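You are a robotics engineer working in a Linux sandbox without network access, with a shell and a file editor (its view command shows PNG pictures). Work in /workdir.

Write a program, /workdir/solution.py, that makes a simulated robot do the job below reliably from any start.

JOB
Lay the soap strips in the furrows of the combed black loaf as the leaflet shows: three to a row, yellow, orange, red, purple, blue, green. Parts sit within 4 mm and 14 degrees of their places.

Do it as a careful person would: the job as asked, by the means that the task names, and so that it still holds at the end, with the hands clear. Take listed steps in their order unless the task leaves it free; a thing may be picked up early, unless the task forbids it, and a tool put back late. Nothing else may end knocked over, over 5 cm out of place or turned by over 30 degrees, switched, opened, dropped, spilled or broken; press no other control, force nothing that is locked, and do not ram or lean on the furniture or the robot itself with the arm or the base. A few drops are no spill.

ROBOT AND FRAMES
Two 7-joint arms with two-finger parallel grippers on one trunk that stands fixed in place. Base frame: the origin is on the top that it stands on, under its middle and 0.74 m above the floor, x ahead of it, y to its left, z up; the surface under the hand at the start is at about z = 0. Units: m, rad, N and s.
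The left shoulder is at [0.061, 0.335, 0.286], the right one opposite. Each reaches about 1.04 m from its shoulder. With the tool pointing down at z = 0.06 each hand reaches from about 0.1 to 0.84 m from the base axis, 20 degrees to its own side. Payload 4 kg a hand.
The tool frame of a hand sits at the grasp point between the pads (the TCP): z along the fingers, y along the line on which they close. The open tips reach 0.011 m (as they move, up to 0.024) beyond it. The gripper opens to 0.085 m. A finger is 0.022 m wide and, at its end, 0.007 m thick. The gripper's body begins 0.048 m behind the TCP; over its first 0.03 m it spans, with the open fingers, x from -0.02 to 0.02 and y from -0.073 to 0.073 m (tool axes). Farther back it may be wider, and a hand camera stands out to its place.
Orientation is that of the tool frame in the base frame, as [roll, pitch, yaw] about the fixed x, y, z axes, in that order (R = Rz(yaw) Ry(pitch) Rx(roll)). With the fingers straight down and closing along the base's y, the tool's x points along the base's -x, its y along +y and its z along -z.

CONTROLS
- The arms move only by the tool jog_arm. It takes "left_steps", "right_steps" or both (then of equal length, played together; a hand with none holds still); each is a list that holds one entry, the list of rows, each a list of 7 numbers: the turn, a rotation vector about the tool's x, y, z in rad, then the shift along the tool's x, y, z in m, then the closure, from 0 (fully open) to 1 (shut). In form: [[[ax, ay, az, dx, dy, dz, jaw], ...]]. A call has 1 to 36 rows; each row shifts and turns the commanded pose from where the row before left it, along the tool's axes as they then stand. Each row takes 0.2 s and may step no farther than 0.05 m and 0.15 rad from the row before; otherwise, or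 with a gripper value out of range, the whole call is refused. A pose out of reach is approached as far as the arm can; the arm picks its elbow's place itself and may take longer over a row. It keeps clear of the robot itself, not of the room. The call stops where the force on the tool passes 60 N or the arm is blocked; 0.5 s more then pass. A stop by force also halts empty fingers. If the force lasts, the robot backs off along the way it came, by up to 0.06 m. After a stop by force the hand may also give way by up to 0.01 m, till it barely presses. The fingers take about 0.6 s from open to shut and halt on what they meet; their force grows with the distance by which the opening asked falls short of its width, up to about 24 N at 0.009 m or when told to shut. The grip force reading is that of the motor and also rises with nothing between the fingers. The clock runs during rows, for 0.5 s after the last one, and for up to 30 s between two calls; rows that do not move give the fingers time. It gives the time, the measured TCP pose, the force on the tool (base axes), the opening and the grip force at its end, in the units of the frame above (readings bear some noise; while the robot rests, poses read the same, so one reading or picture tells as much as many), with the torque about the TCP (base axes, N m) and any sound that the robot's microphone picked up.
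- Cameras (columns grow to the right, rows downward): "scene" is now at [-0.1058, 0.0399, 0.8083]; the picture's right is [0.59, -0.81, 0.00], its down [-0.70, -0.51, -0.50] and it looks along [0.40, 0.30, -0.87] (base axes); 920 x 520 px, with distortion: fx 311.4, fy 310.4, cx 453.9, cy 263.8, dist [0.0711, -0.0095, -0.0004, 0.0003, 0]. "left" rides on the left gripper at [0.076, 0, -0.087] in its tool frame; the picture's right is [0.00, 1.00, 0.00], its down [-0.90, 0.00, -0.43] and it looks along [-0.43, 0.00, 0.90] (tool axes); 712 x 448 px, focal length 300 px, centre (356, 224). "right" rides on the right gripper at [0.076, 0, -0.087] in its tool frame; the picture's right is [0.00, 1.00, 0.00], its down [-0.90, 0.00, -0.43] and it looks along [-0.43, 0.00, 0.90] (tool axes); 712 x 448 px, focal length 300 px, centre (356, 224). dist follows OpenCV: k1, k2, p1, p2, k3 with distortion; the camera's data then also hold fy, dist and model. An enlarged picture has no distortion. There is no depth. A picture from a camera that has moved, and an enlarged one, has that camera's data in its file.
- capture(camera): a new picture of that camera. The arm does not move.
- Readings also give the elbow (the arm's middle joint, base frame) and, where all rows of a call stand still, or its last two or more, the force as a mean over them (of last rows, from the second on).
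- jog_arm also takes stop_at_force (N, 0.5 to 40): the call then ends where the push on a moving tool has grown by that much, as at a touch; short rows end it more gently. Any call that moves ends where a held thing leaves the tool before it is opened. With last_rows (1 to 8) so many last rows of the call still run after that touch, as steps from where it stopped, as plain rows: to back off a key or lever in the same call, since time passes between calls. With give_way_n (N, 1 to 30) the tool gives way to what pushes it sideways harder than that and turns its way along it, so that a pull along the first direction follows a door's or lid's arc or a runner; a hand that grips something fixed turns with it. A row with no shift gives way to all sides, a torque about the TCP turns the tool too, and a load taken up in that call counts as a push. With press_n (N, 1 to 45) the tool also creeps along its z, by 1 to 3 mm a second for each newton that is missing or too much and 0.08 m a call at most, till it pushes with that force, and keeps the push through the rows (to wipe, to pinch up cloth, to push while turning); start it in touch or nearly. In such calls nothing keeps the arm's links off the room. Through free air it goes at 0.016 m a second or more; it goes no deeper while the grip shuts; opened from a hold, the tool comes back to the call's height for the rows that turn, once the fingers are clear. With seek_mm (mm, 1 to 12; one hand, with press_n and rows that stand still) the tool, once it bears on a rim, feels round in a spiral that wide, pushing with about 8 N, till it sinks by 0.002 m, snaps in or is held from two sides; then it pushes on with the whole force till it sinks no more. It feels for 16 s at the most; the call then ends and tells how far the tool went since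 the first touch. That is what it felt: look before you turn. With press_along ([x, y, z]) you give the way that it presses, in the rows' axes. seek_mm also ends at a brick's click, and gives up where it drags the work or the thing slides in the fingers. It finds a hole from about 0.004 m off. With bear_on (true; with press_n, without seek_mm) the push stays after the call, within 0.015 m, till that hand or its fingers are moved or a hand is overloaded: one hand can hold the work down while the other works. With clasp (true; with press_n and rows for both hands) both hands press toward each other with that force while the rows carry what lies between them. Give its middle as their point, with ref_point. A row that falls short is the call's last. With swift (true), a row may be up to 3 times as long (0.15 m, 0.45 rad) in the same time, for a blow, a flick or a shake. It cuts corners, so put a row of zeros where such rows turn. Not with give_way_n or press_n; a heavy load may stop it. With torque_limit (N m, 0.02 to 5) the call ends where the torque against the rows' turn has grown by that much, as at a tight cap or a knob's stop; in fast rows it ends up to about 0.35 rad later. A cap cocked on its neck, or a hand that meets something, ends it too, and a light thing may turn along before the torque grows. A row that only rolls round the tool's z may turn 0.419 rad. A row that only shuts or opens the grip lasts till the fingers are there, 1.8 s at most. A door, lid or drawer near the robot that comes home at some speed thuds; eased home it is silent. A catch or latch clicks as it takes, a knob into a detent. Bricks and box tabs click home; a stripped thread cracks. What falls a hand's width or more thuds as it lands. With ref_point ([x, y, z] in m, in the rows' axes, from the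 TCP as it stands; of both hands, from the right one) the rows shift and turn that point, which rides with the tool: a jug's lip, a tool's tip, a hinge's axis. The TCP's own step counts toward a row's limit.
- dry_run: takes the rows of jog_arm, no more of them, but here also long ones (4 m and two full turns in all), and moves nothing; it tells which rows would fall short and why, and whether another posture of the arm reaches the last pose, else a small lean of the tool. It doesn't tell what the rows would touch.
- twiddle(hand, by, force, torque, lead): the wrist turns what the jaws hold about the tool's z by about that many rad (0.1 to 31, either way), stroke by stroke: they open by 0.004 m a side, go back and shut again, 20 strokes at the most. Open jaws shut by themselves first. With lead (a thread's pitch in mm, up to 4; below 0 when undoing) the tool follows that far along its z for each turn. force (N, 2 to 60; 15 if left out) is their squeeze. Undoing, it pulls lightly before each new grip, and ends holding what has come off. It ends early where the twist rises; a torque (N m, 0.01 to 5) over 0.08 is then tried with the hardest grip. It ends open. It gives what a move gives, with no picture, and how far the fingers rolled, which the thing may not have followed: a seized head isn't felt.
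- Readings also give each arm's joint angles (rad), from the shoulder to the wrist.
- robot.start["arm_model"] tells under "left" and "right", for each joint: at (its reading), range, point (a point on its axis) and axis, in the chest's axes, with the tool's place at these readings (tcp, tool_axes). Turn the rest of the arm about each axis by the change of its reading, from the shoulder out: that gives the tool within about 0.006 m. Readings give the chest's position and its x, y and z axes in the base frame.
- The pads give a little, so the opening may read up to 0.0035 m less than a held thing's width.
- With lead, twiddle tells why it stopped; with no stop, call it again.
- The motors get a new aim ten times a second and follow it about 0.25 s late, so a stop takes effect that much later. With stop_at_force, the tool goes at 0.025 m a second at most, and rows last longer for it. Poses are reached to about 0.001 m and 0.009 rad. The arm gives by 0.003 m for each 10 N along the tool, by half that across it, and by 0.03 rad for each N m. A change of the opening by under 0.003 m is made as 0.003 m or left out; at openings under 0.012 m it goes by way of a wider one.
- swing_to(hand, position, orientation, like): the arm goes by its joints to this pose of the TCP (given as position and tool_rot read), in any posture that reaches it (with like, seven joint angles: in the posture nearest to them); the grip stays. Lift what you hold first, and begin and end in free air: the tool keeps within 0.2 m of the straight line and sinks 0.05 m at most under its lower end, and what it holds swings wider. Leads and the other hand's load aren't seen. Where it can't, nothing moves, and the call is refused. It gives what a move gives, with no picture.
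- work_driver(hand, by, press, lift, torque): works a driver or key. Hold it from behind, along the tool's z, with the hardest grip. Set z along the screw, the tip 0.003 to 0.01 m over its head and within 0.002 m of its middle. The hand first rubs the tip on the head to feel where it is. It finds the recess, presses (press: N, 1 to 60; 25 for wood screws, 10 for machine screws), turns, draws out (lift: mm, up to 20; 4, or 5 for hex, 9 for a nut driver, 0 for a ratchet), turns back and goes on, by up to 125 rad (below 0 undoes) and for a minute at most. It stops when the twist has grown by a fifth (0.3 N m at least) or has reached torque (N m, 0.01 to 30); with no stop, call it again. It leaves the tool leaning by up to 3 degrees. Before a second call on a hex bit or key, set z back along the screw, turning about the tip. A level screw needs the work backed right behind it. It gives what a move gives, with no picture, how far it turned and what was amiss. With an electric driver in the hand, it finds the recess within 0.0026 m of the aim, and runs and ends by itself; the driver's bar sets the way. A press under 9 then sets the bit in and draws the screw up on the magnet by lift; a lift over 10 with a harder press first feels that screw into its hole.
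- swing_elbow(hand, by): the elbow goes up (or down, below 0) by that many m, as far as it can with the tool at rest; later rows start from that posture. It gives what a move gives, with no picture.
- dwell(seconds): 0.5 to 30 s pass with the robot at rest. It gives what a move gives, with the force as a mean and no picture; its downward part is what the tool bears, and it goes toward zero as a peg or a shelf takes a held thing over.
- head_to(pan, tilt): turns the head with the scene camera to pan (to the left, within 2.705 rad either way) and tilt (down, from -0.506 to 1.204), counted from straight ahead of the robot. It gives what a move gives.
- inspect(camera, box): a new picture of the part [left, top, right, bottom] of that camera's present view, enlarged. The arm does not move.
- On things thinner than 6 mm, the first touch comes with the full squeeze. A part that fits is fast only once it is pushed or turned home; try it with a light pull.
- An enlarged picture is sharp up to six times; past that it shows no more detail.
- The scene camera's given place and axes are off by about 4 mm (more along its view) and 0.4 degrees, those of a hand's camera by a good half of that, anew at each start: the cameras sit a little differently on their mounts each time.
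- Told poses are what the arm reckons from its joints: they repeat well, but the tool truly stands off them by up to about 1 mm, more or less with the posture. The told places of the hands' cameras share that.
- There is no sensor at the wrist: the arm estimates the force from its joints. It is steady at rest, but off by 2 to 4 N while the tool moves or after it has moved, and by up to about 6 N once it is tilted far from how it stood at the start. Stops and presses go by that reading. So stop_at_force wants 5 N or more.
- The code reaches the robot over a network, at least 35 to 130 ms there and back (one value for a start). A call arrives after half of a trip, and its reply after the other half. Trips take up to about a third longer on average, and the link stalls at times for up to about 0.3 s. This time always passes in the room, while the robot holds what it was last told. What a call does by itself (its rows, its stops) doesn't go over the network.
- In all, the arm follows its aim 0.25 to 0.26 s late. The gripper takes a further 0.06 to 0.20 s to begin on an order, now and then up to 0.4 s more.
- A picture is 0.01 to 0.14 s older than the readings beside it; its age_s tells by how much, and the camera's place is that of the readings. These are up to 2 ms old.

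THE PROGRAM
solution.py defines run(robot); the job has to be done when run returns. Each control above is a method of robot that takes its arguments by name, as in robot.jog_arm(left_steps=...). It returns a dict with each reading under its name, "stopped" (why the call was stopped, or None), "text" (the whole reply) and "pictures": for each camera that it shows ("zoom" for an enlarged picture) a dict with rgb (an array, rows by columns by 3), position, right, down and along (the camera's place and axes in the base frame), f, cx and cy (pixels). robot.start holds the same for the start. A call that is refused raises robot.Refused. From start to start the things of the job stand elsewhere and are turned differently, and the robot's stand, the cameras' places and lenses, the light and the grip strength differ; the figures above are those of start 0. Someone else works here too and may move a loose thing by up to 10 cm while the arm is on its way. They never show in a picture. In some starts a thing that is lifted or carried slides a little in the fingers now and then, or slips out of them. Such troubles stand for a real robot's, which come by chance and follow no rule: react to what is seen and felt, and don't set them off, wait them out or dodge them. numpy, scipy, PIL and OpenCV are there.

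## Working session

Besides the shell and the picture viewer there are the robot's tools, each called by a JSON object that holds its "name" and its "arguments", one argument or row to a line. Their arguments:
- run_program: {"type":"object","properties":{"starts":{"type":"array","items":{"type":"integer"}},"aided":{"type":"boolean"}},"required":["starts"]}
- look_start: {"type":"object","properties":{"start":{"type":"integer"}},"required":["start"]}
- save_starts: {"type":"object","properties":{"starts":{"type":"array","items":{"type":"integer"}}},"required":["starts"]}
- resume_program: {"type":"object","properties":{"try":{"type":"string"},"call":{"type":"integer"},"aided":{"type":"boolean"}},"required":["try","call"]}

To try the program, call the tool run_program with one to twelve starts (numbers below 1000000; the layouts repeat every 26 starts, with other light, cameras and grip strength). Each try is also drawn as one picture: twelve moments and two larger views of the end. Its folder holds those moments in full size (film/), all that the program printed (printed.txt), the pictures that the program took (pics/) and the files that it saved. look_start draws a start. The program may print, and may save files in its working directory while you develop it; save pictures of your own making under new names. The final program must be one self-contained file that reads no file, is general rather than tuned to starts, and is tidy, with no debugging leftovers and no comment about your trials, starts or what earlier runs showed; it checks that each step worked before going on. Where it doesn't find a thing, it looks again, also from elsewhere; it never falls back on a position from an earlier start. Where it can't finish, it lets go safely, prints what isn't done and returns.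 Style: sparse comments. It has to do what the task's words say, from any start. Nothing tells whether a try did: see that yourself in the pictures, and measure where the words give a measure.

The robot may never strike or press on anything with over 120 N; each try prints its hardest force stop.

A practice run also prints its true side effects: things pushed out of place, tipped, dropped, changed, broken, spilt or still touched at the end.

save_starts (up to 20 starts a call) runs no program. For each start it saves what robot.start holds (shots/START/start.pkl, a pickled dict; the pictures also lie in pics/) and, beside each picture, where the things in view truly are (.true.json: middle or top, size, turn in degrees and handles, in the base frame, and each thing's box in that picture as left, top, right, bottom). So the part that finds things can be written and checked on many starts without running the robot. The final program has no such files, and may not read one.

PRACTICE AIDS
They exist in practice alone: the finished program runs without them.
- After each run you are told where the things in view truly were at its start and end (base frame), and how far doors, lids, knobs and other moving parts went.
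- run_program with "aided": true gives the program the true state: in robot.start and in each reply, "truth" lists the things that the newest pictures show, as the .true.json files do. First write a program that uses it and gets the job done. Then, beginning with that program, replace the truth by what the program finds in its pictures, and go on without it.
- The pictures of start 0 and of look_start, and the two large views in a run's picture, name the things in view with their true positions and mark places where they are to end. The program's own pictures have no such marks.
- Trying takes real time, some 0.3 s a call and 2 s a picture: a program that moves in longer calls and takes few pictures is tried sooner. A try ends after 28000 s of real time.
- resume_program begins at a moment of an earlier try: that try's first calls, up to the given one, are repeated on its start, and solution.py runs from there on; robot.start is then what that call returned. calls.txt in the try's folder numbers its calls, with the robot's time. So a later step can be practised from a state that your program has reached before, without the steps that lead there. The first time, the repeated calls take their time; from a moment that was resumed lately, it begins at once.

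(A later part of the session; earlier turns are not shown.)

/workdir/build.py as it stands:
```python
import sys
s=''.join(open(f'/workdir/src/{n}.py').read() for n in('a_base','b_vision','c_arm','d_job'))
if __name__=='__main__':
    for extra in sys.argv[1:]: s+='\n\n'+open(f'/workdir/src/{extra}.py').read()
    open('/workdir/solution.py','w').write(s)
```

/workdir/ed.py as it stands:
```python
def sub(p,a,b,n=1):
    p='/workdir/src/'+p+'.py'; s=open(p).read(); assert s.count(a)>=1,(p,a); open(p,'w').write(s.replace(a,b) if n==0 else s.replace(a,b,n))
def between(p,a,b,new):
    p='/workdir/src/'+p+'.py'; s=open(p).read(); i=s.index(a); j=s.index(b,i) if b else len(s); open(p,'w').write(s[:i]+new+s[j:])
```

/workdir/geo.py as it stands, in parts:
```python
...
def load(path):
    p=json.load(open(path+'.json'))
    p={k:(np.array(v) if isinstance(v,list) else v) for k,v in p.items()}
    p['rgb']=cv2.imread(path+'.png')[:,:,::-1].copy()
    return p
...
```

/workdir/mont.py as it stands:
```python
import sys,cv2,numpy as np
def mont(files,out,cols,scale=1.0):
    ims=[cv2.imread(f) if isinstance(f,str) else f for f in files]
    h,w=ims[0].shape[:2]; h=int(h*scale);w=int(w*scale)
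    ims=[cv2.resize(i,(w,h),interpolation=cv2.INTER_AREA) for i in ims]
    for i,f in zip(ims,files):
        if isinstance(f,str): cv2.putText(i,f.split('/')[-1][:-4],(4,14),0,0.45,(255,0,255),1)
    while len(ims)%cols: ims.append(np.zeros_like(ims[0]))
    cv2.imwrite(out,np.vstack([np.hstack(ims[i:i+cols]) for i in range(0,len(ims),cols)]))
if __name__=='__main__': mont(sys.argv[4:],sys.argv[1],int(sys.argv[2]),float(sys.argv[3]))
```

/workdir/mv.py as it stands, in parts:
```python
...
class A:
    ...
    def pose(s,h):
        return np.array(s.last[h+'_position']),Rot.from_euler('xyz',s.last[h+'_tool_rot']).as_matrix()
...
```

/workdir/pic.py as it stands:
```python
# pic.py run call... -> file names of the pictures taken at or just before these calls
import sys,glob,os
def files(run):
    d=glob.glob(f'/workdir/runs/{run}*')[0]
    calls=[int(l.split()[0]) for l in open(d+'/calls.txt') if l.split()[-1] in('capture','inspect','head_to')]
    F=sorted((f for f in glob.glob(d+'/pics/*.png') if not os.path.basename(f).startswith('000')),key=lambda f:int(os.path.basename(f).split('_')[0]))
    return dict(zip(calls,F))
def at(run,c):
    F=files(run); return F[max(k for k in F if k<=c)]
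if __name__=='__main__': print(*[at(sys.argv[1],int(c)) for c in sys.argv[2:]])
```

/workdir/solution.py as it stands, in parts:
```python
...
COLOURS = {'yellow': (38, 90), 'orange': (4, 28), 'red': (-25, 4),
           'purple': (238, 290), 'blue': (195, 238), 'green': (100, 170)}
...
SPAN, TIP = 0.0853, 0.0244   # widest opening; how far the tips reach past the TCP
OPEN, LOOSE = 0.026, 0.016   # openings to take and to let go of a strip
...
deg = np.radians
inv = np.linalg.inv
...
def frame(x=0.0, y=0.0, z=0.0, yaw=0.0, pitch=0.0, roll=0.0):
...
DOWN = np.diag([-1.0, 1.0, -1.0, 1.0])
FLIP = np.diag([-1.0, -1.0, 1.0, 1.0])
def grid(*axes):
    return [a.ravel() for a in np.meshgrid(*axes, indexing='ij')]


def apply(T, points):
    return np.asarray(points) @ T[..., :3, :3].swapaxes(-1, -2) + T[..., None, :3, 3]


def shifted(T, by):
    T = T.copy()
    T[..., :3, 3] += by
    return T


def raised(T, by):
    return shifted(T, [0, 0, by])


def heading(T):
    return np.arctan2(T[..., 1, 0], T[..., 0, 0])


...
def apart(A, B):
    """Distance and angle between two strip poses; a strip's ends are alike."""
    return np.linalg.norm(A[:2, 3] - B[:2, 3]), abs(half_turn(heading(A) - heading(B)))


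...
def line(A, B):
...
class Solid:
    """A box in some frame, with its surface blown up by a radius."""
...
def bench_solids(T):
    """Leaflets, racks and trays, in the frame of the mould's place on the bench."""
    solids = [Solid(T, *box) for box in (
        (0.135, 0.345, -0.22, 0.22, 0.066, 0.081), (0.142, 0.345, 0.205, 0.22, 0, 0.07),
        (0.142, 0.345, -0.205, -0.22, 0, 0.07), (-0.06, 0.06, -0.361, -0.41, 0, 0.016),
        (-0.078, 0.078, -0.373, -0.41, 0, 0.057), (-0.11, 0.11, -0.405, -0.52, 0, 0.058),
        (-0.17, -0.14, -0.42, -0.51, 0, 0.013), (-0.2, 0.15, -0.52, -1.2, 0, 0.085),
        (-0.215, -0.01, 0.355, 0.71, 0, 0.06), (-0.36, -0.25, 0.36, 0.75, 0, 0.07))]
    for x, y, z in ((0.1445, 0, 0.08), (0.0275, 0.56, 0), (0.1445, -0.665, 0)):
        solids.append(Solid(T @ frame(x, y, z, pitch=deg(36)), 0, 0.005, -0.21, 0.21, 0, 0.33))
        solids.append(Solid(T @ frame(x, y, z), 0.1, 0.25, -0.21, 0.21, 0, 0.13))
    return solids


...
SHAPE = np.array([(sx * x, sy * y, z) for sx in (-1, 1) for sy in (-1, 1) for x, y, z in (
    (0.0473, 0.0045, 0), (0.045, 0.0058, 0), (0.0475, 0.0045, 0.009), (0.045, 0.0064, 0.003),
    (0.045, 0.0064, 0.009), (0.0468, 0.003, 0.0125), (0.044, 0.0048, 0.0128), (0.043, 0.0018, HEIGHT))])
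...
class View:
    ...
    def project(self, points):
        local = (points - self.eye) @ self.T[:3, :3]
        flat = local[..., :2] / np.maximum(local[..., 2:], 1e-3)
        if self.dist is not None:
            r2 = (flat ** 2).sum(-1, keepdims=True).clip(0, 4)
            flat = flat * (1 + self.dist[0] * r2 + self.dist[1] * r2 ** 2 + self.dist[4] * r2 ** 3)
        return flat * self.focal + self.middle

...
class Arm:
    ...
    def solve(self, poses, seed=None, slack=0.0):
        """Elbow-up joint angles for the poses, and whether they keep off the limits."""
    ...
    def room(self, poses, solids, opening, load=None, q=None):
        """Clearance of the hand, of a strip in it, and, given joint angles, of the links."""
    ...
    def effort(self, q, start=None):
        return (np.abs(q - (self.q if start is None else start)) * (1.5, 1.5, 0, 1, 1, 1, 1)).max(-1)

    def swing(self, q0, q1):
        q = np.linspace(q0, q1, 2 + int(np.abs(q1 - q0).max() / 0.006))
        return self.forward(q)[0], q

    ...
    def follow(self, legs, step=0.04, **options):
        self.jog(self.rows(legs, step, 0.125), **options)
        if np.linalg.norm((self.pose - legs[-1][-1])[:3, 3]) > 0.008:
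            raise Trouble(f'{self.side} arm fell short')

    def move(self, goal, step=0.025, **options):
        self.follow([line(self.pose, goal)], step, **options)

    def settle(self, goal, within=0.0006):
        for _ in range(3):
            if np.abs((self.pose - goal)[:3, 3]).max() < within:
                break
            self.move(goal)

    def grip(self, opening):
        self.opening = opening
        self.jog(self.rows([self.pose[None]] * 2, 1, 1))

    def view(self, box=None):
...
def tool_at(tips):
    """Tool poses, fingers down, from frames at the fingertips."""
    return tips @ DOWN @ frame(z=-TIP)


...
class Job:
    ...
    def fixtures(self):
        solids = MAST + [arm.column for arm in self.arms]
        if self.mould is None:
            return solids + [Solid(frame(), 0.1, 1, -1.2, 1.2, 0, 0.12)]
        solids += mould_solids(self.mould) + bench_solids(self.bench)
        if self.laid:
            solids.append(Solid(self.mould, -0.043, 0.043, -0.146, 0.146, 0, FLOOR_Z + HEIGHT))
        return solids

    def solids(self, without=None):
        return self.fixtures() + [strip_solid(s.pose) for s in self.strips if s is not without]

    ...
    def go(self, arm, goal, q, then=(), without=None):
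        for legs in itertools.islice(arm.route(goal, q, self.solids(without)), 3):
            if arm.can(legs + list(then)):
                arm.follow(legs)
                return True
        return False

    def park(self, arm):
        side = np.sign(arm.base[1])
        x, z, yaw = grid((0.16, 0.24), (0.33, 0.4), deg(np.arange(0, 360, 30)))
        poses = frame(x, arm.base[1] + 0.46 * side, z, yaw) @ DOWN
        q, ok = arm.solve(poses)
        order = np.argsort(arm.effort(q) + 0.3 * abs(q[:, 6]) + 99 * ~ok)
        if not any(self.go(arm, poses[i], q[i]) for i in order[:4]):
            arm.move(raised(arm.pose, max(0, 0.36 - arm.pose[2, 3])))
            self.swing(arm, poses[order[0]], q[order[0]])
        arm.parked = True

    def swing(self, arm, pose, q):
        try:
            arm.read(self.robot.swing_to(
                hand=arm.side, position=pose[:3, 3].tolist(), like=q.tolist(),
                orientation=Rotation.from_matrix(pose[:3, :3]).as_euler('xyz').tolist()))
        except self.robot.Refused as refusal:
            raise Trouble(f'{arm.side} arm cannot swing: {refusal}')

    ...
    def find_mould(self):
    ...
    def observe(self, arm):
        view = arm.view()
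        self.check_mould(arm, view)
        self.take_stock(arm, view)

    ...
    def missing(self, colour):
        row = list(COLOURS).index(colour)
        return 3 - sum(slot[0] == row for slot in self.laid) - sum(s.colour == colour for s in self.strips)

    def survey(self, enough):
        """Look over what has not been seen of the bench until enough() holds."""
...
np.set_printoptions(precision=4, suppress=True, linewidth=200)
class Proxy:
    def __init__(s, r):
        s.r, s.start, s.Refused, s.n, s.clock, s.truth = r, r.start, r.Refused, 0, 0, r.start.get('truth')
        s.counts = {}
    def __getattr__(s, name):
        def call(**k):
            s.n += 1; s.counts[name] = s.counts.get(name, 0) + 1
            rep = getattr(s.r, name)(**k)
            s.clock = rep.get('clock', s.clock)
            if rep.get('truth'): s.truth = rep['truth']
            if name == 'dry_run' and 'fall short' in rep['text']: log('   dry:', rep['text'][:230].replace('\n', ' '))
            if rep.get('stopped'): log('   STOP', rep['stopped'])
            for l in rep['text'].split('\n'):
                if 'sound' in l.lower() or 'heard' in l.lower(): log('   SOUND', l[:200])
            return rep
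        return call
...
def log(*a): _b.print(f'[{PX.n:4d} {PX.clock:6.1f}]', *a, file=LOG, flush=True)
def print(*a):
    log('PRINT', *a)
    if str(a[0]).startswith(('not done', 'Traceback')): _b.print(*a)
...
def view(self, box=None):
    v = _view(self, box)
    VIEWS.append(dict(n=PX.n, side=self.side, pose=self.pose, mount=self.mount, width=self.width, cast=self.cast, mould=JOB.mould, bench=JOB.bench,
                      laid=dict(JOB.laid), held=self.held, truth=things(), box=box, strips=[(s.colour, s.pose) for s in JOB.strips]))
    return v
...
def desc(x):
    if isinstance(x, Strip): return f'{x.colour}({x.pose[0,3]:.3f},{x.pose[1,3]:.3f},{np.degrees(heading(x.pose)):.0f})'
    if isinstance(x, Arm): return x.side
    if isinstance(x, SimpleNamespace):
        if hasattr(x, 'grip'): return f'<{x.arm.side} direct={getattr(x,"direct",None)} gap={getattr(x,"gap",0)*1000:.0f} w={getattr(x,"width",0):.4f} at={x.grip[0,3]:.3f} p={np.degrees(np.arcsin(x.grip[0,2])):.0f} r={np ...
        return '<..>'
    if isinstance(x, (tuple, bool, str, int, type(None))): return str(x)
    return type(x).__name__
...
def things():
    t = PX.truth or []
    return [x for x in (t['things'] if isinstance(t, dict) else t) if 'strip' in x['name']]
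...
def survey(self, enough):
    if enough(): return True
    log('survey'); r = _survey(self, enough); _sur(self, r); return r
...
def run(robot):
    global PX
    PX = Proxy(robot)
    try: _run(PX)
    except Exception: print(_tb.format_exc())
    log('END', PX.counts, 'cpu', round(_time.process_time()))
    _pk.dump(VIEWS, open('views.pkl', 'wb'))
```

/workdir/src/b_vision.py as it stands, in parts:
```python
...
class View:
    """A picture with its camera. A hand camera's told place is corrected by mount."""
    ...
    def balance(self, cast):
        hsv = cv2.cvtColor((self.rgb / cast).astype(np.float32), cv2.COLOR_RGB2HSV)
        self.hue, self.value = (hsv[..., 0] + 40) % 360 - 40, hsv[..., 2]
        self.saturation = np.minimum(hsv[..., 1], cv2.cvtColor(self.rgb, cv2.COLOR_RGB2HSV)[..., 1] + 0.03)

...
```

```bash
cd /workdir && sed -n 3,90p runs/020_start2/log.txt | grep -v "release force" | cut -c1-175 | awk '/dry:/{d++; if(d>6) next}{print}'
```

```text
[  20   23.7]   mould [0.389  0.0804] 0.13 mount [-0.0001  0.0008  0.0012 -0.0009  0.0022 -0.0023] cast [1.0266 1.     0.9743] views 6
[  20   23.7] survey
[  26   34.1]   known 18 seen 0.64 True orange(0.264,0.249,162) blue(0.450,-0.200,20) red(0.441,-0.257,7) red(0.258,0.182,4) green(0.213,0.299,172) yellow(0.192,0.386,25) gree
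[  26   34.1] drag yellow(0.381,0.310,168)
[  26   34.1] look_at yellow(0.381,0.310,168) list
[  29   41.9] drag yellow(0.381,0.309,168)
[  38   65.3] pick yellow(0.237,0.053,8)
[  45   76.0]     ends [0.4 0.6]
[  46   77.9]   -> <left direct=True gap=26 w=0.0127 at=0.000 p=0 r=0> held [ 0.0005 -0.001 ] q [ 0.264  0.562 -1.009  2.136  0.674  0.801  1.3  ]
[  46   77.9] lay <left direct=True gap=26 w=0.0127 at=0.000 p=0 r=0> (0, 0)
[  49   82.3]     ends [0.2 0.4]
[  51   84.6]     ends [ 0.2 -0.8]
[  57   90.8]     ends [2.2 1.2]
[  57   90.8]   judge (0, 0) [2.2 1.2] true [ 0.4 -1.5] z 0.099 yaw 90.0 tilt 0 mould [0.389  0.0804] 0.11
[  57   90.8]   -> True
[  57   90.8] pick yellow(0.191,0.386,25)
[  57   90.8] park left
[  67  114.3]   -> <right direct=False gap=13 w=0.0133 at=-0.012 p=0 r=10> held [ 0.012 -0.   ] q [ 1.316  1.014 -0.065  0.831 -0.058  1.154 -0.918]
[  67  114.3] set_down <right direct=False gap=13 w=0.0133 at=-0.012 p=0 r=10>
[  74  123.2] calibrate right
[  92  142.0]   mould [0.3893 0.0815] -0.02 mount [-0.0005 -0.0013 -0.0032 -0.0019 -0.0042 -0.0009] cast [1.0255 0.9921 0.9825] views 6
[  92  142.0] pick yellow(0.238,0.049,150)
[  99  150.1]     ends [-0.6 -0.2]
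[ 100  151.9]   -> <right direct=True gap=29 w=0.0127 at=0.000 p=0 r=0> held [-0.0004  0.0006] q [ 0.803  0.552 -0.463  1.855  0.33   0.813  1.176]
[ 100  151.9] lay <right direct=True gap=29 w=0.0127 at=0.000 p=0 r=0> (0, 1)
[ 103  154.7]     ends [0.4 0.2]
[ 105  157.1]     ends [ 1. nan]
[ 111  163.2]     ends [1.4 nan]
[ 111  163.2]   judge (0, 1) [1.4 nan] true [-0.2  0.2] z 0.099 yaw 90.0 tilt 0 mould [0.3897 0.0818] -0.0
[ 112  163.2]   -> True
[ 112  163.2] pick yellow(0.363,0.309,168)
[ 119  175.9]   -> <right direct=False gap=14 w=0.0127 at=0.042 p=-24 r=0> held [-0.0265  0.    ] q [ 1.239  1.237 -0.775  0.613  1.127  1.581  1.246]
[ 119  175.9] set_down <right direct=False gap=14 w=0.0127 at=0.042 p=-24 r=0>
[ 120  175.9]    dry: right hand would fall short: row 2, 3 (row 2: the arm would meet the other arm; short by 0.018 m and 0.0 rad; another posture of the arm reaches the last
[ 121  175.9]    dry: right hand would fall short: row 2 (row 2: the arm would meet the other arm; short by 0.009 m and 0.0 rad; another posture of the arm reaches the last po
[ 122  175.9]    dry: right hand would fall short: row 2, 3 (row 2: the arm would meet the other arm; short by 0.018 m and 0.0 rad; another posture of the arm reaches the last
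[ 122  175.9]   set_down TROUBLE there is no free spot to put a strip down
[ 122  175.9] PRINT there is no free spot to put a strip down
[ 122  175.9] recover
[ 123  178.7] PRINT right arm fell short
[ 123  178.7] survey
[ 125  185.8]    SOUND heard: thud
[ 129  189.3] park right
[ 142  209.9] PRINT left arm fell short
[ 142  209.9] recover
[ 144  210.9] survey
[ 144  210.9] park left
[ 146  216.5]   park TROUBLE left arm fell short
[ 146  216.5] PRINT left arm fell short
[ 146  216.5] recover
[ 148  217.6] survey
[ 148  217.6] park left
[ 156  226.5]   known 16 seen 0.89 False orange(0.266,0.248,161) blue(0.450,-0.200,20) red(0.441,-0.257,7) red(0.259,0.182,4) green(0.212,0.298,171) green(0.244,0.118,180) ora
[ 156  226.5] survey
[ 156  226.5] park right
[ 161  241.8]   known 17 seen 0.31 True orange(0.266,0.248,161) blue(0.450,-0.200,20) red(0.441,-0.257,7) red(0.259,0.182,4) green(0.212,0.298,171) green(0.244,0.118,180) oran
[ 161  241.8] pick yellow(0.313,0.302,166)
[ 161  241.8] park left
[ 166  253.9]   -> None 
[ 166  253.9] pick yellow(0.312,0.300,164)
[ 166  253.9] park left
[ 176  270.6]   -> <left direct=False gap=19 w=0.0139 at=0.012 p=0 r=10> held [-0.012  0.   ] q [-0.11   0.241  0.063  2.36  -0.286  0.628 -2.459]
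[ 176  270.6] set_down <left direct=False gap=19 w=0.0139 at=0.012 p=0 r=10>
[ 183  281.8] pick yellow(0.237,0.022,60)
[ 190  288.2]     ends [-0.4 -1.6]
[ 191  290.0]   -> <left direct=True gap=25 w=0.0127 at=0.000 p=0 r=0> held [-0.001  -0.0012] q [ 0.705  0.433 -0.445  2.066  0.283  0.7   -2.386]
[ 191  290.0] lay <left direct=True gap=25 w=0.0127 at=0.000 p=0 r=0> (0, 2)
[ 194  292.9]     ends [ 0.8 -0.6]
[ 196  295.4]     ends [0.6 nan]
[ 199  298.4]     ends [2.4 nan]
[ 199  298.4]   judge (0, 2) [2.4 nan] true [0.9 2.6] z 0.099 yaw -90.0 tilt 180 mould [0.3889 0.0803] 0.14
[ 199  298.4]   -> True
[ 199  298.4] pick orange(0.123,0.068,61)
[ 207  308.8]     ends [-0.6 -0.8]
[ 208  310.6]   -> <left direct=True gap=11 w=0.0127 at=-0.012 p=0 r=0> held [ 0.0113 -0.0015] q [ 1.168  0.264 -0.229  2.3    0.115  0.588 -2.56 ]
[ 208  310.6] lay <left direct=True gap=11 w=0.0127 at=-0.012 p=0 r=0> (1, 0)
[ 211  312.7]     ends [-0.2 -0.2]
[ 213  315.1]     ends [0.8 0. ]
[ 216  318.1]     ends [ 0.8 -0.6]
[ 216  318.1]   judge (1, 0) [ 0.8 -0.6] true [0.2 0.5] z 0.099 yaw -90.0 tilt 0 mould [0.3884 0.0804] 0.14
[ 216  318.1]   -> True
[ 216  318.1] pick orange(0.265,0.247,162)
```

```bash
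cd /workdir && sed -n 3,12p runs/020_start8/log.txt | cut -c1-700; echo; awk '$2>=178 && $2<=300' runs/020_start8/log.txt | grep -v "release force\|dry:" | cut -c1-175 | head -60
```

```text
[  20   22.9]   mould [0.3886 0.0806] 0.26 mount [-0.002   0.0003  0.0017 -0.0016  0.0051  0.0017] cast [1.0734 1.002  0.9233] views 6
[  20   22.9] survey
[  23   30.8]   known 19 seen 0.57 True green(0.518,0.157,90) yellow(0.359,0.378,168) green(0.221,0.259,2) blue(0.221,0.208,13) blue(0.392,-0.257,1) purple(0.176,0.386,13) red(0.239,0.141,1) yellow(0.304,0.320,164) orange(0.481,-0.150,101) green(0.409,-0.167,110) orange(0.219,-0.079,177) orange(0.149,0.018,69) purple(0.238,0.074,13) purple(0.091,0.164,130) red(0.260,0.013,170) blue(0.209,-0.139,22) red(0.149,-0.267,15) blue(0.227,-0.165,61) yellow(0.088,-0.161,77)
[  23   30.8] drag green(0.518,0.157,90)
[  23   30.8]   drag TROUBLE a green strip lies out of reach
[  23   30.8] PRINT a green strip lies out of reach
[  23   30.8] recover
[  25   32.9] drag green(0.518,0.157,90)
[  25   32.9]   drag TROUBLE a green strip lies out of reach
[  25   32.9] PRINT a green strip lies out of reach

[ 183  245.4]     ends [0.8 1.2]
[ 184  246.7]    STOP stopped in row 4 (right hand): the held thing left the tool; the commanded pose is now the measured one
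[ 184  246.7]   pick TROUBLE right arm stopped: stopped in row 4 (right hand): the held thing left the tool; the commanded pose is now the measured one
[ 184  246.7] PRINT right arm stopped: stopped in row 4 (right hand): the held thing left the tool; the commanded pose is now the measured one
[ 184  246.7] recover
[ 187  250.2] pick orange(0.232,-0.038,-0)
[ 195  257.7]     ends [0.2 1.4]
[ 196  259.3]   -> <right direct=True gap=17 w=0.0127 at=-0.012 p=0 r=0> held [ 0.0128 -0.0003] q [ 1.325  0.353  0.328  2.161 -0.187  0.654 -0.871]
[ 196  259.3] lay <right direct=True gap=17 w=0.0127 at=-0.012 p=0 r=0> (1, 2)
[ 199  262.8]     ends [-0.2  0.6]
[ 201  265.0]     ends [0.8 nan]
[ 204  267.8]     ends [2.2 nan]
[ 204  267.8]   judge (1, 2) [2.2 nan] true [0.5 0. ] z 0.099 yaw 90.0 tilt 0 mould [0.389  0.0808] 0.42
[ 204  267.8]   -> True
[ 204  267.8] pick red(0.260,0.014,170)
[ 211  275.6]     ends [-1.   1.4]
[ 212  277.3]   -> <right direct=True gap=22 w=0.0127 at=0.000 p=0 r=0> held [ 0.0002 -0.0016] q [ 0.709  0.51  -0.461  1.932  0.316  0.773  1.606]
[ 212  277.3] lay <right direct=True gap=22 w=0.0127 at=0.000 p=0 r=0> (2, 0)
[ 215  281.5]     ends [-0.6  2. ]
[ 217  283.6]     ends [-0.4  1.2]
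[ 221  287.3]     ends [-3.6 -7.4]
[ 221  287.3]   judge (2, 0) [-3.6 -7.4] true [ 1.  -3.8] z 0.104 yaw -90.0 tilt 6 mould [0.388  0.0808] 0.3
[ 221  287.3]   -> True
[ 221  287.3] pick red(0.239,0.142,2)
[ 228  295.3]     ends [-0.   2.2]
[ 229  296.9]   -> <right direct=True gap=29 w=0.0127 at=0.000 p=0 r=0> held [ 0.0011 -0.0016] q [ 0.892  0.717 -0.522  1.559  0.405  0.972  1.635]
[ 229  296.9] lay <right direct=True gap=29 w=0.0127 at=0.000 p=0 r=0> (2, 1)
[ 232  300.4]     ends [-0.6  1.8]
[ 234  302.4]     ends [-0.2  nan]
[ 239  307.3]     ends [-0. nan]
[ 239  307.3]   judge (2, 1) [-0. nan] true [ 1.1 -1.1] z 0.099 yaw -90.0 tilt 0 mould [0.3885 0.081 ] 0.49
[ 240  307.3]   -> True
[ 240  307.3] pick red(0.149,-0.265,14)
[ 240  307.3] look_at red(0.149,-0.265,14) list
[ 240  307.3]   -> None 
[ 240  307.3] pick red(0.149,-0.265,14)
[ 240  307.3] look_at red(0.149,-0.265,14) list
[ 240  307.3]   -> None 
[ 240  307.3] pick red(0.149,-0.265,14)
[ 240  307.3] look_at red(0.149,-0.265,14) list
[ 240  307.3]   -> None 
[ 240  307.3] pick red(0.149,-0.265,14)
[ 240  307.3] look_at red(0.149,-0.265,14) list
[ 240  307.3]   -> None 
[ 240  307.3] pick red(0.149,-0.265,14)
[ 240  307.3] look_at red(0.149,-0.265,14) list
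[ 240  307.3]   -> None 
[ 240  307.3] pick red(0.149,-0.265,14)
[ 240  307.3] look_at red(0.149,-0.265,14) list
[ 240  307.3]   -> None 
[ 240  307.3] pick red(0.149,-0.265,14)
[ 240  307.3] look_at red(0.149,-0.265,14) list
[ 240  307.3]   -> None 
[ 240  307.3] pick red(0.149,-0.265,14)
[ 240  307.3] look_at red(0.149,-0.265,14) list
[ 240  307.3]   -> None 
[ 240  307.3] pick red(0.149,-0.265,14)
[ 240  307.3] look_at red(0.149,-0.265,14) list
[ 240  307.3]   -> None 
[ 240  307.3] pick red(0.149,-0.265,14)
```

```bash
cd /workdir && cat > rp.py <<'EOF'
# replay of saved views: V=views('020_start2'); v=mk(rec)
import pickle,glob,os,build,geo,pic,sys
exec(build.s)
np.set_printoptions(precision=4, suppress=True, linewidth=200)
def views(run):
    d=glob.glob(f'/workdir/runs/{run}')[0]; V=pickle.load(open(d+'/views.pkl','rb')); F=pic.files(run)
    for r in V: r['file']=F.get(r['n']); r['run']=run
    return [r for r in V if r['file']]
def mk(r):
    v=View(geo.load(r['file'][:-4]),r['pose'],r['mount'],r['width']); v.balance(r['cast']); return v
def at(V,n): return max((r for r in V if r['n']<=n),key=lambda r:r['n'])
def crop(r,x0=286,x1=426,y0=100,y1=400,k=2):
    im=cv2.imread(r['file'])[y0:y1,x0:x1]; im=cv2.resize(im,None,fx=k,fy=k,interpolation=cv2.INTER_CUBIC)
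    cv2.putText(im,f"{r['run'][-2:]}:{r['n']}",(2,14),0,.5,(255,0,255),1); return im
EOF
sed -i 's#d=glob.glob(f./workdir/runs/{run}\*.)\[0\]#d=sorted(glob.glob(f"/workdir/runs/{run}*"))[0]#' pic.py
python - <<'EOF'
from rp import *
import mont
A=views('020_start2');B=views('020_start3');C=views('020_start8')
R=[at(A,45),at(A,190),at(A,194),at(A,196),at(A,199),at(B,57),at(B,105),at(B,266),at(B,132),at(C,211),at(C,217),at(C,221)]
mont.mont([crop(r,296,416,60,380) for r in R],'v/a.png',6)
EOF
```

```text
(no output)
```

View /workdir/v/a.png

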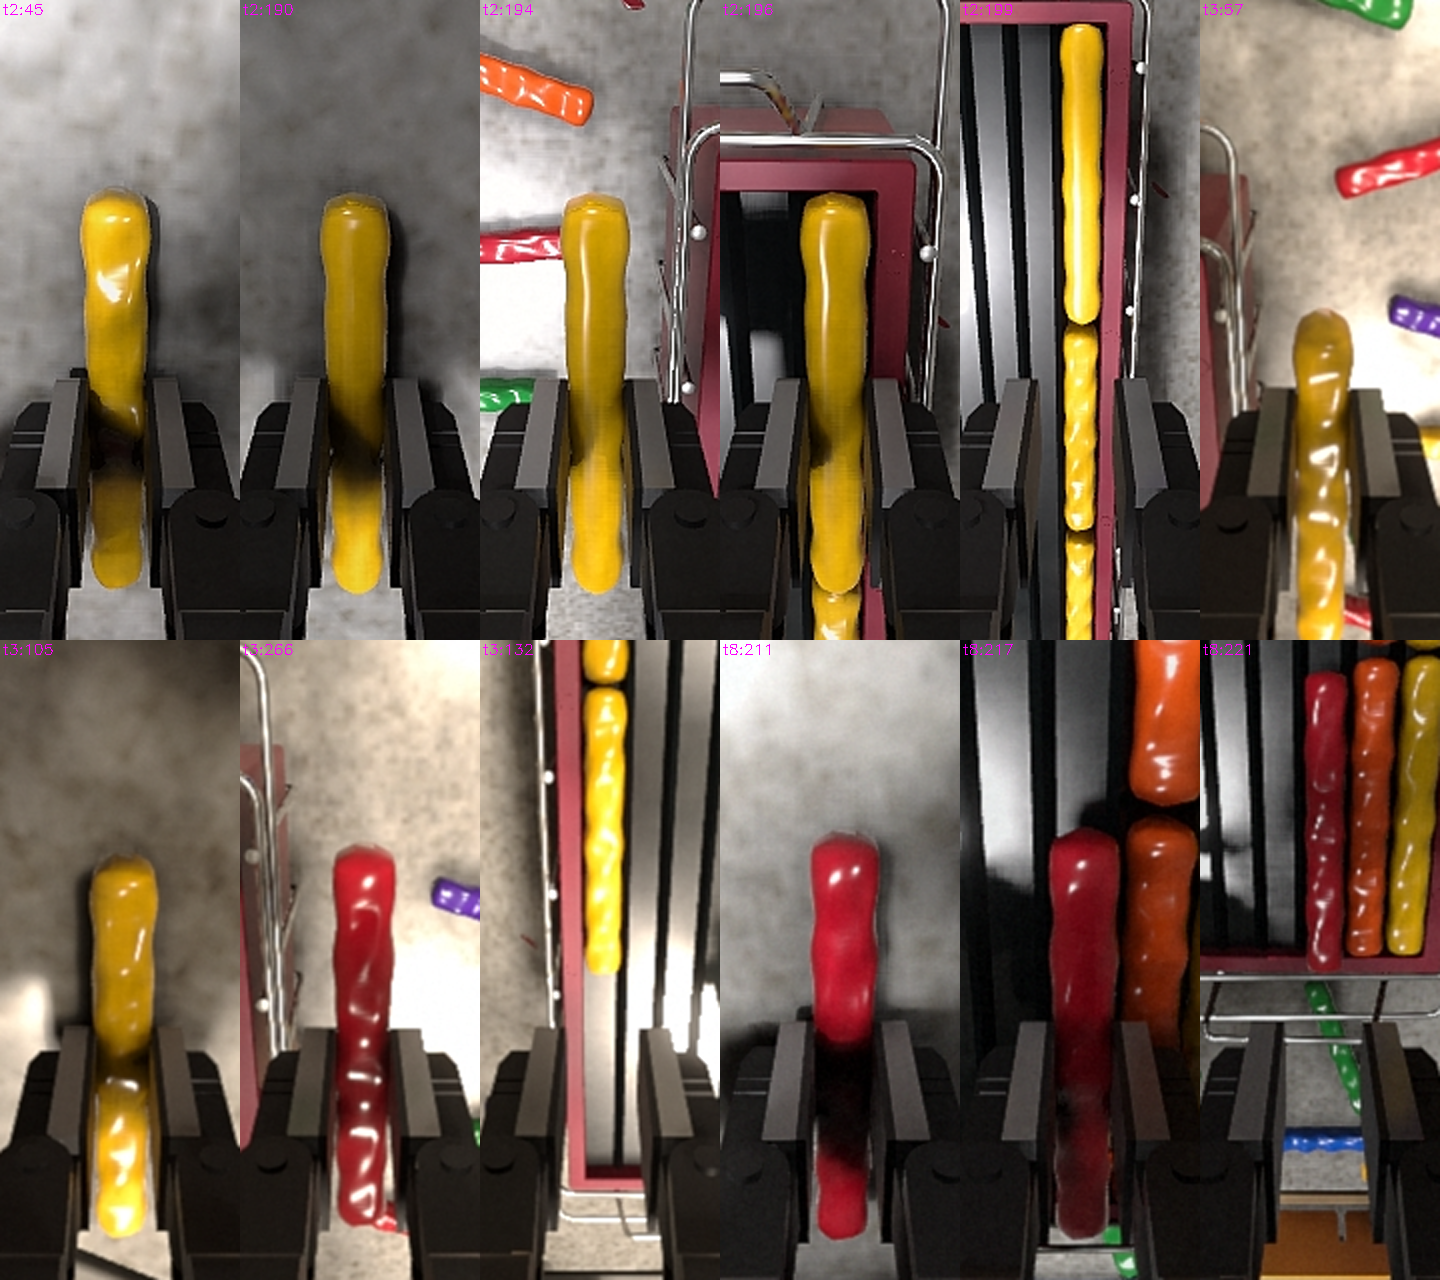

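```bash
cd /workdir
python - <<'EOF'
from ed import *
sub('a_base',"(-0.215, -0.01, 0.355, 0.71, 0, 0.06), (-0.36, -0.25, 0.36, 0.75, 0, 0.07))]",
 "(-0.215, -0.01, 0.355, 0.71, 0, 0.06), (-0.36, -0.25, 0.36, 0.75, 0, 0.07),\n        (-1, 1, -1.17, -2, 0, 2), (0.34, 1, -2, 2, 0, 2))]")
sub('a_base','"""Leaflets, racks and trays, in','"""Leaflets, racks, trays and walls, in')
sub('d_job',"return solids + [Solid(frame(), 0.1, 1, -1.2, 1.2, 0, 0.12)]","return solids + [Solid(frame(), 0.1, 1, -1.2, 1.2, 0, 0.12), Solid(frame(), -1, 1, -0.68, -2, 0, 2)]")
between('d_job',"    def park(self, arm):","    def swing(self",'''    def park(self, arm):
        x, out, z, yaw = grid((0.16, 0.26), (0.46, 0.34, 0.22), (0.33, 0.4), deg(np.arange(0, 360, 30)))
        poses = frame(x, arm.base[1] + out * np.sign(arm.base[1]), z, yaw) @ DOWN
        q, ok = arm.solve(poses)
        ok &= arm.room(poses, self.fixtures(), SPAN, q=q) > 0.025
        order = np.argsort(arm.effort(q) + 0.3 * abs(q[:, 6]) - 8 * out + 99 * ~ok)
        if not any(self.go(arm, poses[i], q[i]) for i in order[:4]):
            arm.move(raised(arm.pose, max(0, 0.36 - arm.pose[2, 3])))
            self.swing(arm, poses[order[0]], q[order[0]])
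        arm.parked = True

''')
sub('dev',"            rep = getattr(s.r, name)(**k)\n","            if s.clock > CAP or s.n > 2 * CAP: raise KeyboardInterrupt\n            rep = getattr(s.r, name)(**k)\n")
sub('dev',"class Proxy:","CAP = 1000\nclass Proxy:")
sub('dev',"    except Exception: print(_tb.format_exc())","    except KeyboardInterrupt: print('not done: CAP')\n    except Exception: log(_tb.format_exc()); print('Traceback', _tb.format_exc()[-300:])")
sub('dev',"            if rep.get('stopped'): log(","            if name != 'dry_run' and 'out of reach' in rep['text']: log('   REACH', [l[:260] for l in rep['text'].split('\\n') if 'out of reach' in l])\n            if rep.get('stopped'): log(")
EOF
cat > src/x_roll.py <<'EOF'
CAP = 420
def hand_at(pose, roll, z, flip, y=0.0):
    return pose @ tool_at(frame(0, y, z, roll=roll) @ frame(yaw=flip))
def zoom_on(arm, pose):
    v = View(dict(rgb=np.zeros((448, 712, 3)), f=299.6, cx=356, cy=224, **dict(zip(('right', 'down', 'along', 'position'), (arm.pose @ arm.camera)[:3].T))), arm.pose, arm.mount)
    px = v.project(apply(pose, SHAPE)); lo, hi = px.min(0) - 12, px.max(0) + 12
    return arm.view([max(lo[0], 0), max(lo[1], 0), min(hi[0], 712), min(hi[1], 448)])
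def work(self):
    self.find_mould(); arm = self.placers[0]
    self.survey(lambda: all(self.missing(colour) <= 0 for colour in COLOURS))
    rng = np.random.default_rng(int(abs(arm.mount[0]) * 1e7))
    # a strip that can be rolled where it lies
    best = []
    for s in self.strips:
        if s.colour == 'green': continue
        for flip in (0, np.pi):
            H = np.stack([hand_at(s.pose, deg(r), z, flip) for r, z in ((-42, .016), (0, .01), (42, .016))])
            q, ok = arm.solve(H)
            if ok.all() and np.ptp(q[:, 6]) < 2.5 and abs(q[:, 6]).max() < 2.8:
                best.append((min(arm.room(H, self.solids(without=s), OPEN, q=q).min(), .02) + .01 * min(np.hypot(*(s.pose[:2, 3] - arm.base)), .45), id(s), s, flip))
    log('cands', [(round(b[0], 3), desc(b[2])) for b in sorted(best)[::-1][:4]])
    _, _, strip, flip = max(best); sign = 1
    def state():
        t = min((t for t in things() if t['name'].startswith(strip.colour)), key=lambda t: np.linalg.norm(t['centre'][:2] - strip.pose[:2, 3]))
        return t['tilt'], t['centre'], t['yaw']
    def look():
        for y in (0.13, -0.13, 0):
            g = hand_at(strip.pose, 0, 0.07 if y else 0.09, flip, y) @ frame(-0.05 if y else 0)
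            q, ok = arm.solve(g[None]); arm.opening = OPEN
            if y and (not ok[0] or arm.room(g[None], self.solids(), OPEN)[0] < .015): continue
            if self.go(arm, g, q[0]):
                if not y: self.observe(arm)
                zoom_on(arm, strip.pose); VIEWS[-1].update(strip=strip.pose, colour=strip.colour, y=y, state=state())
    look(); home = strip.pose
    for trial in range(30):
        a, b, style = rng.choice([15, 20, 25]), rng.choice([30, 36, 42]), rng.choice(3)
        before = state(); P = strip.pose; op = 0.02
        a, b = -sign * deg(a), sign * deg(b)
        za = 0.0008 + (op / 2 + 0.0076) * abs(np.sin(a)); za = max(za, 0.0063)
        ya = -np.tan(a) * (za - 0.0068)
        A = hand_at(P, a, za, flip, ya)
        arm.opening = op
        arm.follow([line(arm.pose, raised(A, 0.03))]); arm.move(A, 0.01); arm.settle(A, 0.0005)
        arm.grip(0.0); w = arm.width; f0 = arm.force
        zb = 0.0005 + max(0.0146 * abs(np.sin(b)), 0.022 * abs(np.sin(b)) - 0.005 * np.cos(b))
        back = (inv(P) @ home)[1, 3]
        B = hand_at(P, b, zb, flip, np.clip(back, -.02, .02))
        arm.follow([line(arm.pose, raised(A, 0.005)), line(raised(A, 0.005), raised(B, 0.005)), line(raised(B, 0.005), B)], 0.02); arm.settle(B, 0.0005)
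        f1, w1 = arm.force, arm.width
        ahead = -sign * P[:3, 1]
        arm.opening = w + 0.005
        arm.move(raised(B, 0.0015))
        if style == 0: arm.move(shifted(arm.pose, -0.025 * arm.pose[:3, 2]), 0.005)
        if style == 1: arm.move(shifted(arm.pose, 0.02 * ahead + [0, 0, 0.012]), 0.005)
        if style == 2: arm.move(shifted(arm.pose, 0.02 * ahead + [0, 0, 0.003]), 0.005)
        arm.move(raised(arm.pose, 0.04))
        strip.pose = P @ frame(0, np.clip(back, -.02, .02) - sign * 0.005)
        g = hand_at(strip.pose, 0, 0.09, flip); arm.opening = OPEN; arm.move(g); self.observe(arm)
        if strip not in self.strips:
            new = min((s for s in self.strips if s.colour == strip.colour), key=lambda s: apart(s.pose, strip.pose)[0])
            if np.cos(heading(new.pose) - heading(strip.pose)) < 0: new.pose = new.pose @ FLIP
            strip = new
        log('TRIAL', round(np.degrees(a)), round(np.degrees(b)), style, 'w', w, w1, 'F', f0[2], f1[2], 'tilt', before[0], '->', state()[0], 'moved', np.round((inv(P) @ strip.pose)[:2, 3] * 1000))
        if state()[0] != before[0] and trial < 12: look()
Job.work = work
EOF
python build.py dev x_roll; cd /tmp && python -c "import runpy;runpy.run_path('/workdir/solution.py')"
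```

```text
(no output)
```

{"name": "run_program", "arguments": {
  "starts": [0,1,4,9],
  "aided": true
}}

```text
start 0: the program ran to its end; ended at 34 s after 26 calls; force stops 0; side effects: none; picture: runs/021_start0/film.png
truly, at the start (base frame, m): yellow soap strip middle [0.269, 0.417, 0.007], turned -41.0 degrees; yellow soap strip middle [0.281, 0.745, 0.007], turned 127.0 degrees; yellow soap strip middle [0.118, 0.621, 0.007], turned -65.0 degrees; orange soap strip middle [0.391, 0.706, 0.007], turned -23.0 degrees; orange soap strip middle [0.244, 0.329, 0.007], turned 19.0 degrees; orange soap strip middle [0.153, 0.162, 0.007], turned 151.0 degrees; red soap strip middle [0.239, 0.245, 0.007], turned 19.0 degrees; red soap strip middle [0.23, 0.536, 0.007], turned 4.0 degrees; red soap strip middle [0.49, 0.424, 0.007], turned -67.0 degrees; purple soap strip middle [0.054, 0.66, 0.007], turned -81.0 degrees; purple soap strip middle [0.443, 0.789, 0.007], turned -1.0 degrees; blue soap strip middle [0.265, 0.581, 0.007], turned 0.0 degrees; blue soap strip middle [0.166, 0.263, 0.007], turned -85.0 degrees; blue soap strip middle [0.38, 0.231, 0.007], turned 105.0 degrees; green soap strip middle [0.281, 0.148, 0.007], turned 7.0 degrees; green soap strip middle [0.263, 0.648, 0.007], turned -10.0 degrees
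truly, at the end (base frame, m): yellow soap strip middle [0.269, 0.417, 0.007], turned -41.0 degrees; yellow soap strip middle [0.281, 0.745, 0.007], turned 127.0 degrees; yellow soap strip middle [0.118, 0.621, 0.007], turned -65.0 degrees; orange soap strip middle [0.391, 0.706, 0.007], turned -23.0 degrees; orange soap strip middle [0.244, 0.329, 0.007], turned 19.0 degrees; orange soap strip middle [0.153, 0.162, 0.007], turned 151.0 degrees; red soap strip middle [0.239, 0.245, 0.007], turned 19.0 degrees; red soap strip middle [0.23, 0.536, 0.007], turned 4.0 degrees; purple soap strip middle [0.054, 0.66, 0.007], turned -81.0 degrees; purple soap strip middle [0.443, 0.789, 0.007], turned -1.0 degrees; blue soap strip middle [0.265, 0.581, 0.007], turned 0.0 degrees; blue soap strip middle [0.166, 0.263, 0.007], turned -85.0 degrees; blue soap strip middle [0.38, 0.231, 0.007], turned 105.0 degrees; green soap strip middle [0.281, 0.148, 0.007], turned 7.0 degrees; green soap strip middle [0.263, 0.648, 0.007], turned -10.0 degrees; green soap strip middle [0.221, 0.494, 0.007], turned -4.0 degrees
Traceback lution.py", line 1383, in run
    try: _run(PX)
         ~~~~^^^^
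  File "solution.py", line 1273, in run
    job.work()
    ~~~~~~~~^^
  File "solution.py", line 1411, in work
    _, _, strip, flip = max(best); sign = 1
                        ~~~^^^^^^
ValueError: max() iterable argument is empty

start 1: the program ran to its end; ended at 58 s after 38 calls; force stops 0; side effects: none; picture: runs/021_start1/film.png
truly, at the start (base frame, m): yellow soap strip middle [0.247, 0.063, 0.007], turned 4.0 degrees; yellow soap strip middle [0.166, 0.355, 0.007], turned 175.0 degrees; yellow soap strip middle [0.31, 0.358, 0.007], turned 69.0 degrees; orange soap strip middle [0.134, -0.043, 0.007], turned -82.0 degrees; orange soap strip middle [0.245, -0.072, 0.007], turned -8.0 degrees; orange soap strip middle [0.38, -0.15, 0.007], turned -5.0 degrees; red soap strip middle [0.144, -0.173, 0.007], turned 29.0 degrees; red soap strip middle [0.157, 0.091, 0.007], turned -86.0 degrees; red soap strip middle [0.242, -0.016, 0.007], turned 2.0 degrees; purple soap strip middle [0.261, 0.28, 0.007], turned -85.0 degrees; purple soap strip middle [0.441, 0.318, 0.007], turned 158.0 degrees; purple soap strip middle [0.236, 0.026, 0.007], turned 0.0 degrees; blue soap strip middle [0.261, 0.181, 0.007], turned -12.0 degrees; blue soap strip middle [0.254, -0.152, 0.007], turned -7.0 degrees; blue soap strip middle [0.462, -0.207, 0.007], turned 149.0 degrees; green soap strip middle [0.205, -0.241, 0.007], turned -18.0 degrees
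truly, at the end (base frame, m): yellow soap strip middle [0.247, 0.063, 0.007], turned 4.0 degrees; yellow soap strip middle [0.166, 0.355, 0.007], turned 175.0 degrees; yellow soap strip middle [0.31, 0.358, 0.007], turned 69.0 degrees; orange soap strip middle [0.134, -0.043, 0.007], turned -82.0 degrees; orange soap strip middle [0.245, -0.072, 0.007], turned -8.0 degrees; orange soap strip middle [0.38, -0.15, 0.007], turned -5.0 degrees; red soap strip middle [0.144, -0.173, 0.007], turned 29.0 degrees; red soap strip middle [0.157, 0.091, 0.007], turned -86.0 degrees; red soap strip middle [0.242, -0.016, 0.007], turned 2.0 degrees; purple soap strip middle [0.261, 0.28, 0.007], turned -85.0 degrees; purple soap strip middle [0.441, 0.318, 0.007], turned 158.0 degrees; purple soap strip middle [0.236, 0.026, 0.007], turned 0.0 degrees; blue soap strip middle [0.261, 0.181, 0.007], turned -12.0 degrees; blue soap strip middle [0.254, -0.152, 0.007], turned -7.0 degrees; blue soap strip middle [0.462, -0.207, 0.007], turned 149.0 degrees; green soap strip middle [0.205, -0.241, 0.007], turned -18.0 degrees
not done: yellow strip 1 is not in its furrow
not done: yellow strip 2 is not in its furrow
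not done: yellow strip 3 is not in its furrow
not done: orange strip 1 is not in its furrow
not done: orange strip 2 is not in its furrow
not done: orange strip 3 is not in its furrow
not done: red strip 1 is not in its furrow
not done: red strip 2 is not in its furrow
not done: red strip 3 is not in its furrow
not done: purple strip 1 is not in its furrow
not done: purple strip 2 is not in its furrow
not done: purple strip 3 is not in its furrow
not done: blue strip 1 is not in its furrow
not done: blue strip 2 is not in its furrow
not done: blue strip 3 is not in its furrow
not done: green strip 1 is not in its furrow
not done: green strip 2 is not in its furrow
not done: green strip 3 is not in its furrow

start 4: the program ran to its end; ended at 23 s after 20 calls; force stops 0; side effects: none; picture: runs/021_start4/film.png
truly, at the start (base frame, m): yellow soap strip middle [0.298, 0.005, 0.007], turned -113.0 degrees; yellow soap strip middle [0.202, 0.559, 0.007], turned -3.0 degrees; yellow soap strip middle [0.123, 0.6, 0.007], turned -170.0 degrees; orange soap strip middle [0.174, 0.437, 0.007], turned -14.0 degrees; orange soap strip middle [0.262, 0.145, 0.007], turned -4.0 degrees; orange soap strip middle [0.151, 0.268, 0.007], turned -84.0 degrees; red soap strip middle [0.374, -0.012, 0.007], turned 73.0 degrees; red soap strip middle [0.23, 0.352, 0.007], turned 8.0 degrees; red soap strip middle [0.231, 0.202, 0.007], turned 168.0 degrees; purple soap strip middle [0.326, 0.549, 0.007], turned -150.0 degrees; purple soap strip middle [0.257, 0.255, 0.007], turned -166.0 degrees; blue soap strip middle [0.235, 0.392, 0.007], turned 1.0 degrees; blue soap strip middle [0.216, 0.091, 0.007], turned -19.0 degrees; blue soap strip middle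 [0.466, 0.035, 0.007], turned 70.0 degrees; green soap strip middle [0.174, -0.005, 0.007], turned 74.0 degrees; green soap strip middle [0.249, 0.477, 0.007], turned 1.0 degrees
truly, at the end (base frame, m): yellow soap strip middle [0.298, 0.005, 0.007], turned -113.0 degrees; yellow soap strip middle [0.202, 0.559, 0.007], turned -3.0 degrees; yellow soap strip middle [0.123, 0.6, 0.007], turned -170.0 degrees; orange soap strip middle [0.174, 0.437, 0.007], turned -14.0 degrees; orange soap strip middle [0.262, 0.145, 0.007], turned -4.0 degrees; orange soap strip middle [0.151, 0.268, 0.007], turned -84.0 degrees; red soap strip middle [0.374, -0.012, 0.007], turned 73.0 degrees; red soap strip middle [0.23, 0.352, 0.007], turned 8.0 degrees; red soap strip middle [0.231, 0.202, 0.007], turned 168.0 degrees; purple soap strip middle [0.175, 0.516, 0.007], turned -169.0 degrees; purple soap strip middle [0.326, 0.549, 0.007], turned -150.0 degrees; purple soap strip middle [0.257, 0.255, 0.007], turned -166.0 degrees; blue soap strip middle [0.235, 0.392, 0.007], turned 1.0 degrees; blue soap strip middle [0.216, 0.091, 0.007], turned -19.0 degrees; blue soap strip middle [0.466, 0.035, 0.007], turned 70.0 degrees; green soap strip middle [0.174, -0.005, 0.007], turned 74.0 degrees
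Traceback lution.py", line 1383, in run
    try: _run(PX)
         ~~~~^^^^
  File "solution.py", line 1273, in run
    job.work()
    ~~~~~~~~^^
  File "solution.py", line 1411, in work
    _, _, strip, flip = max(best); sign = 1
                        ~~~^^^^^^
ValueError: max() iterable argument is empty

start 9: the program ran to its end; ended at 60 s after 40 calls; force stops 1, the hardest at 72 N; side effects: none; picture: runs/021_start9/film.png
truly, at the start (base frame, m): yellow soap strip middle [0.256, 0.458, 0.007], turned -5.0 degrees; yellow soap strip middle [0.216, 0.682, 0.007], turned 1.0 degrees; yellow soap strip middle [0.45, 0.712, 0.007], turned 12.0 degrees; orange soap strip middle [0.09, 0.574, 0.007], turned -161.0 degrees; orange soap strip middle [0.516, 0.215, 0.007], turned -16.0 degrees; orange soap strip middle [0.494, 0.474, 0.007], turned 100.0 degrees; red soap strip middle [0.388, 0.247, 0.007], turned 166.0 degrees; red soap strip middle [0.125, 0.419, 0.007], turned 76.0 degrees; red soap strip middle [0.168, 0.372, 0.007], turned 89.0 degrees; purple soap strip middle [0.205, 0.633, 0.007], turned -163.0 degrees; purple soap strip middle [0.313, 0.731, 0.007], turned 7.0 degrees; purple soap strip middle [0.249, 0.416, 0.007], turned 1.0 degrees; blue soap strip middle [0.242, 0.576, 0.007], turned 12.0 degrees; blue soap strip middle [0.244, 0.352, 0.007], turned 138.0 degrees; blue soap strip middle [0.324, 0.171, 0.007], turned -124.0 degrees; green soap strip middle [0.179, 0.201, 0.007], turned -151.0 degrees
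truly, at the end (base frame, m): yellow soap strip middle [0.256, 0.458, 0.007], turned -5.0 degrees; yellow soap strip middle [0.216, 0.682, 0.007], turned 1.0 degrees; yellow soap strip middle [0.45, 0.712, 0.007], turned 12.0 degrees; orange soap strip middle [0.09, 0.574, 0.007], turned -161.0 degrees; orange soap strip middle [0.506, 0.181, 0.006], turned -17.0 degrees; red soap strip middle [0.388, 0.247, 0.007], turned 166.0 degrees; red soap strip middle [0.168, 0.372, 0.007], turned 89.0 degrees; purple soap strip middle [0.205, 0.633, 0.007], turned -163.0 degrees; purple soap strip middle [0.313, 0.731, 0.007], turned 7.0 degrees; purple soap strip middle [0.249, 0.416, 0.007], turned 1.0 degrees; blue soap strip middle [0.242, 0.576, 0.007], turned 12.0 degrees; blue soap strip middle [0.244, 0.352, 0.007], turned 138.0 degrees; blue soap strip middle [0.324, 0.171, 0.007], turned -124.0 degrees; green soap strip middle [0.179, 0.201, 0.007], turned -151.0 degrees; green soap strip middle [0.071, 0.713, 0.007], turned 88.0 degrees; green soap strip middle [0.214, 0.531, 0.007], turned 9.0 degrees
not done: yellow strip 1 is not in its furrow
not done: yellow strip 2 is not in its furrow
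not done: yellow strip 3 is not in its furrow
not done: orange strip 1 is not in its furrow
not done: orange strip 2 is not in its furrow
not done: orange strip 3 is not in its furrow
not done: red strip 1 is not in its furrow
not done: red strip 2 is not in its furrow
not done: red strip 3 is not in its furrow
not done: purple strip 1 is not in its furrow
not done: purple strip 2 is not in its furrow
not done: purple strip 3 is not in its furrow
not done: blue strip 1 is not in its furrow
not done: blue strip 2 is not in its furrow
not done: blue strip 3 is not in its furrow
not done: green strip 1 is not in its furrow
not done: green strip 2 is not in its furrow
not done: green strip 3 is not in its furrow
```

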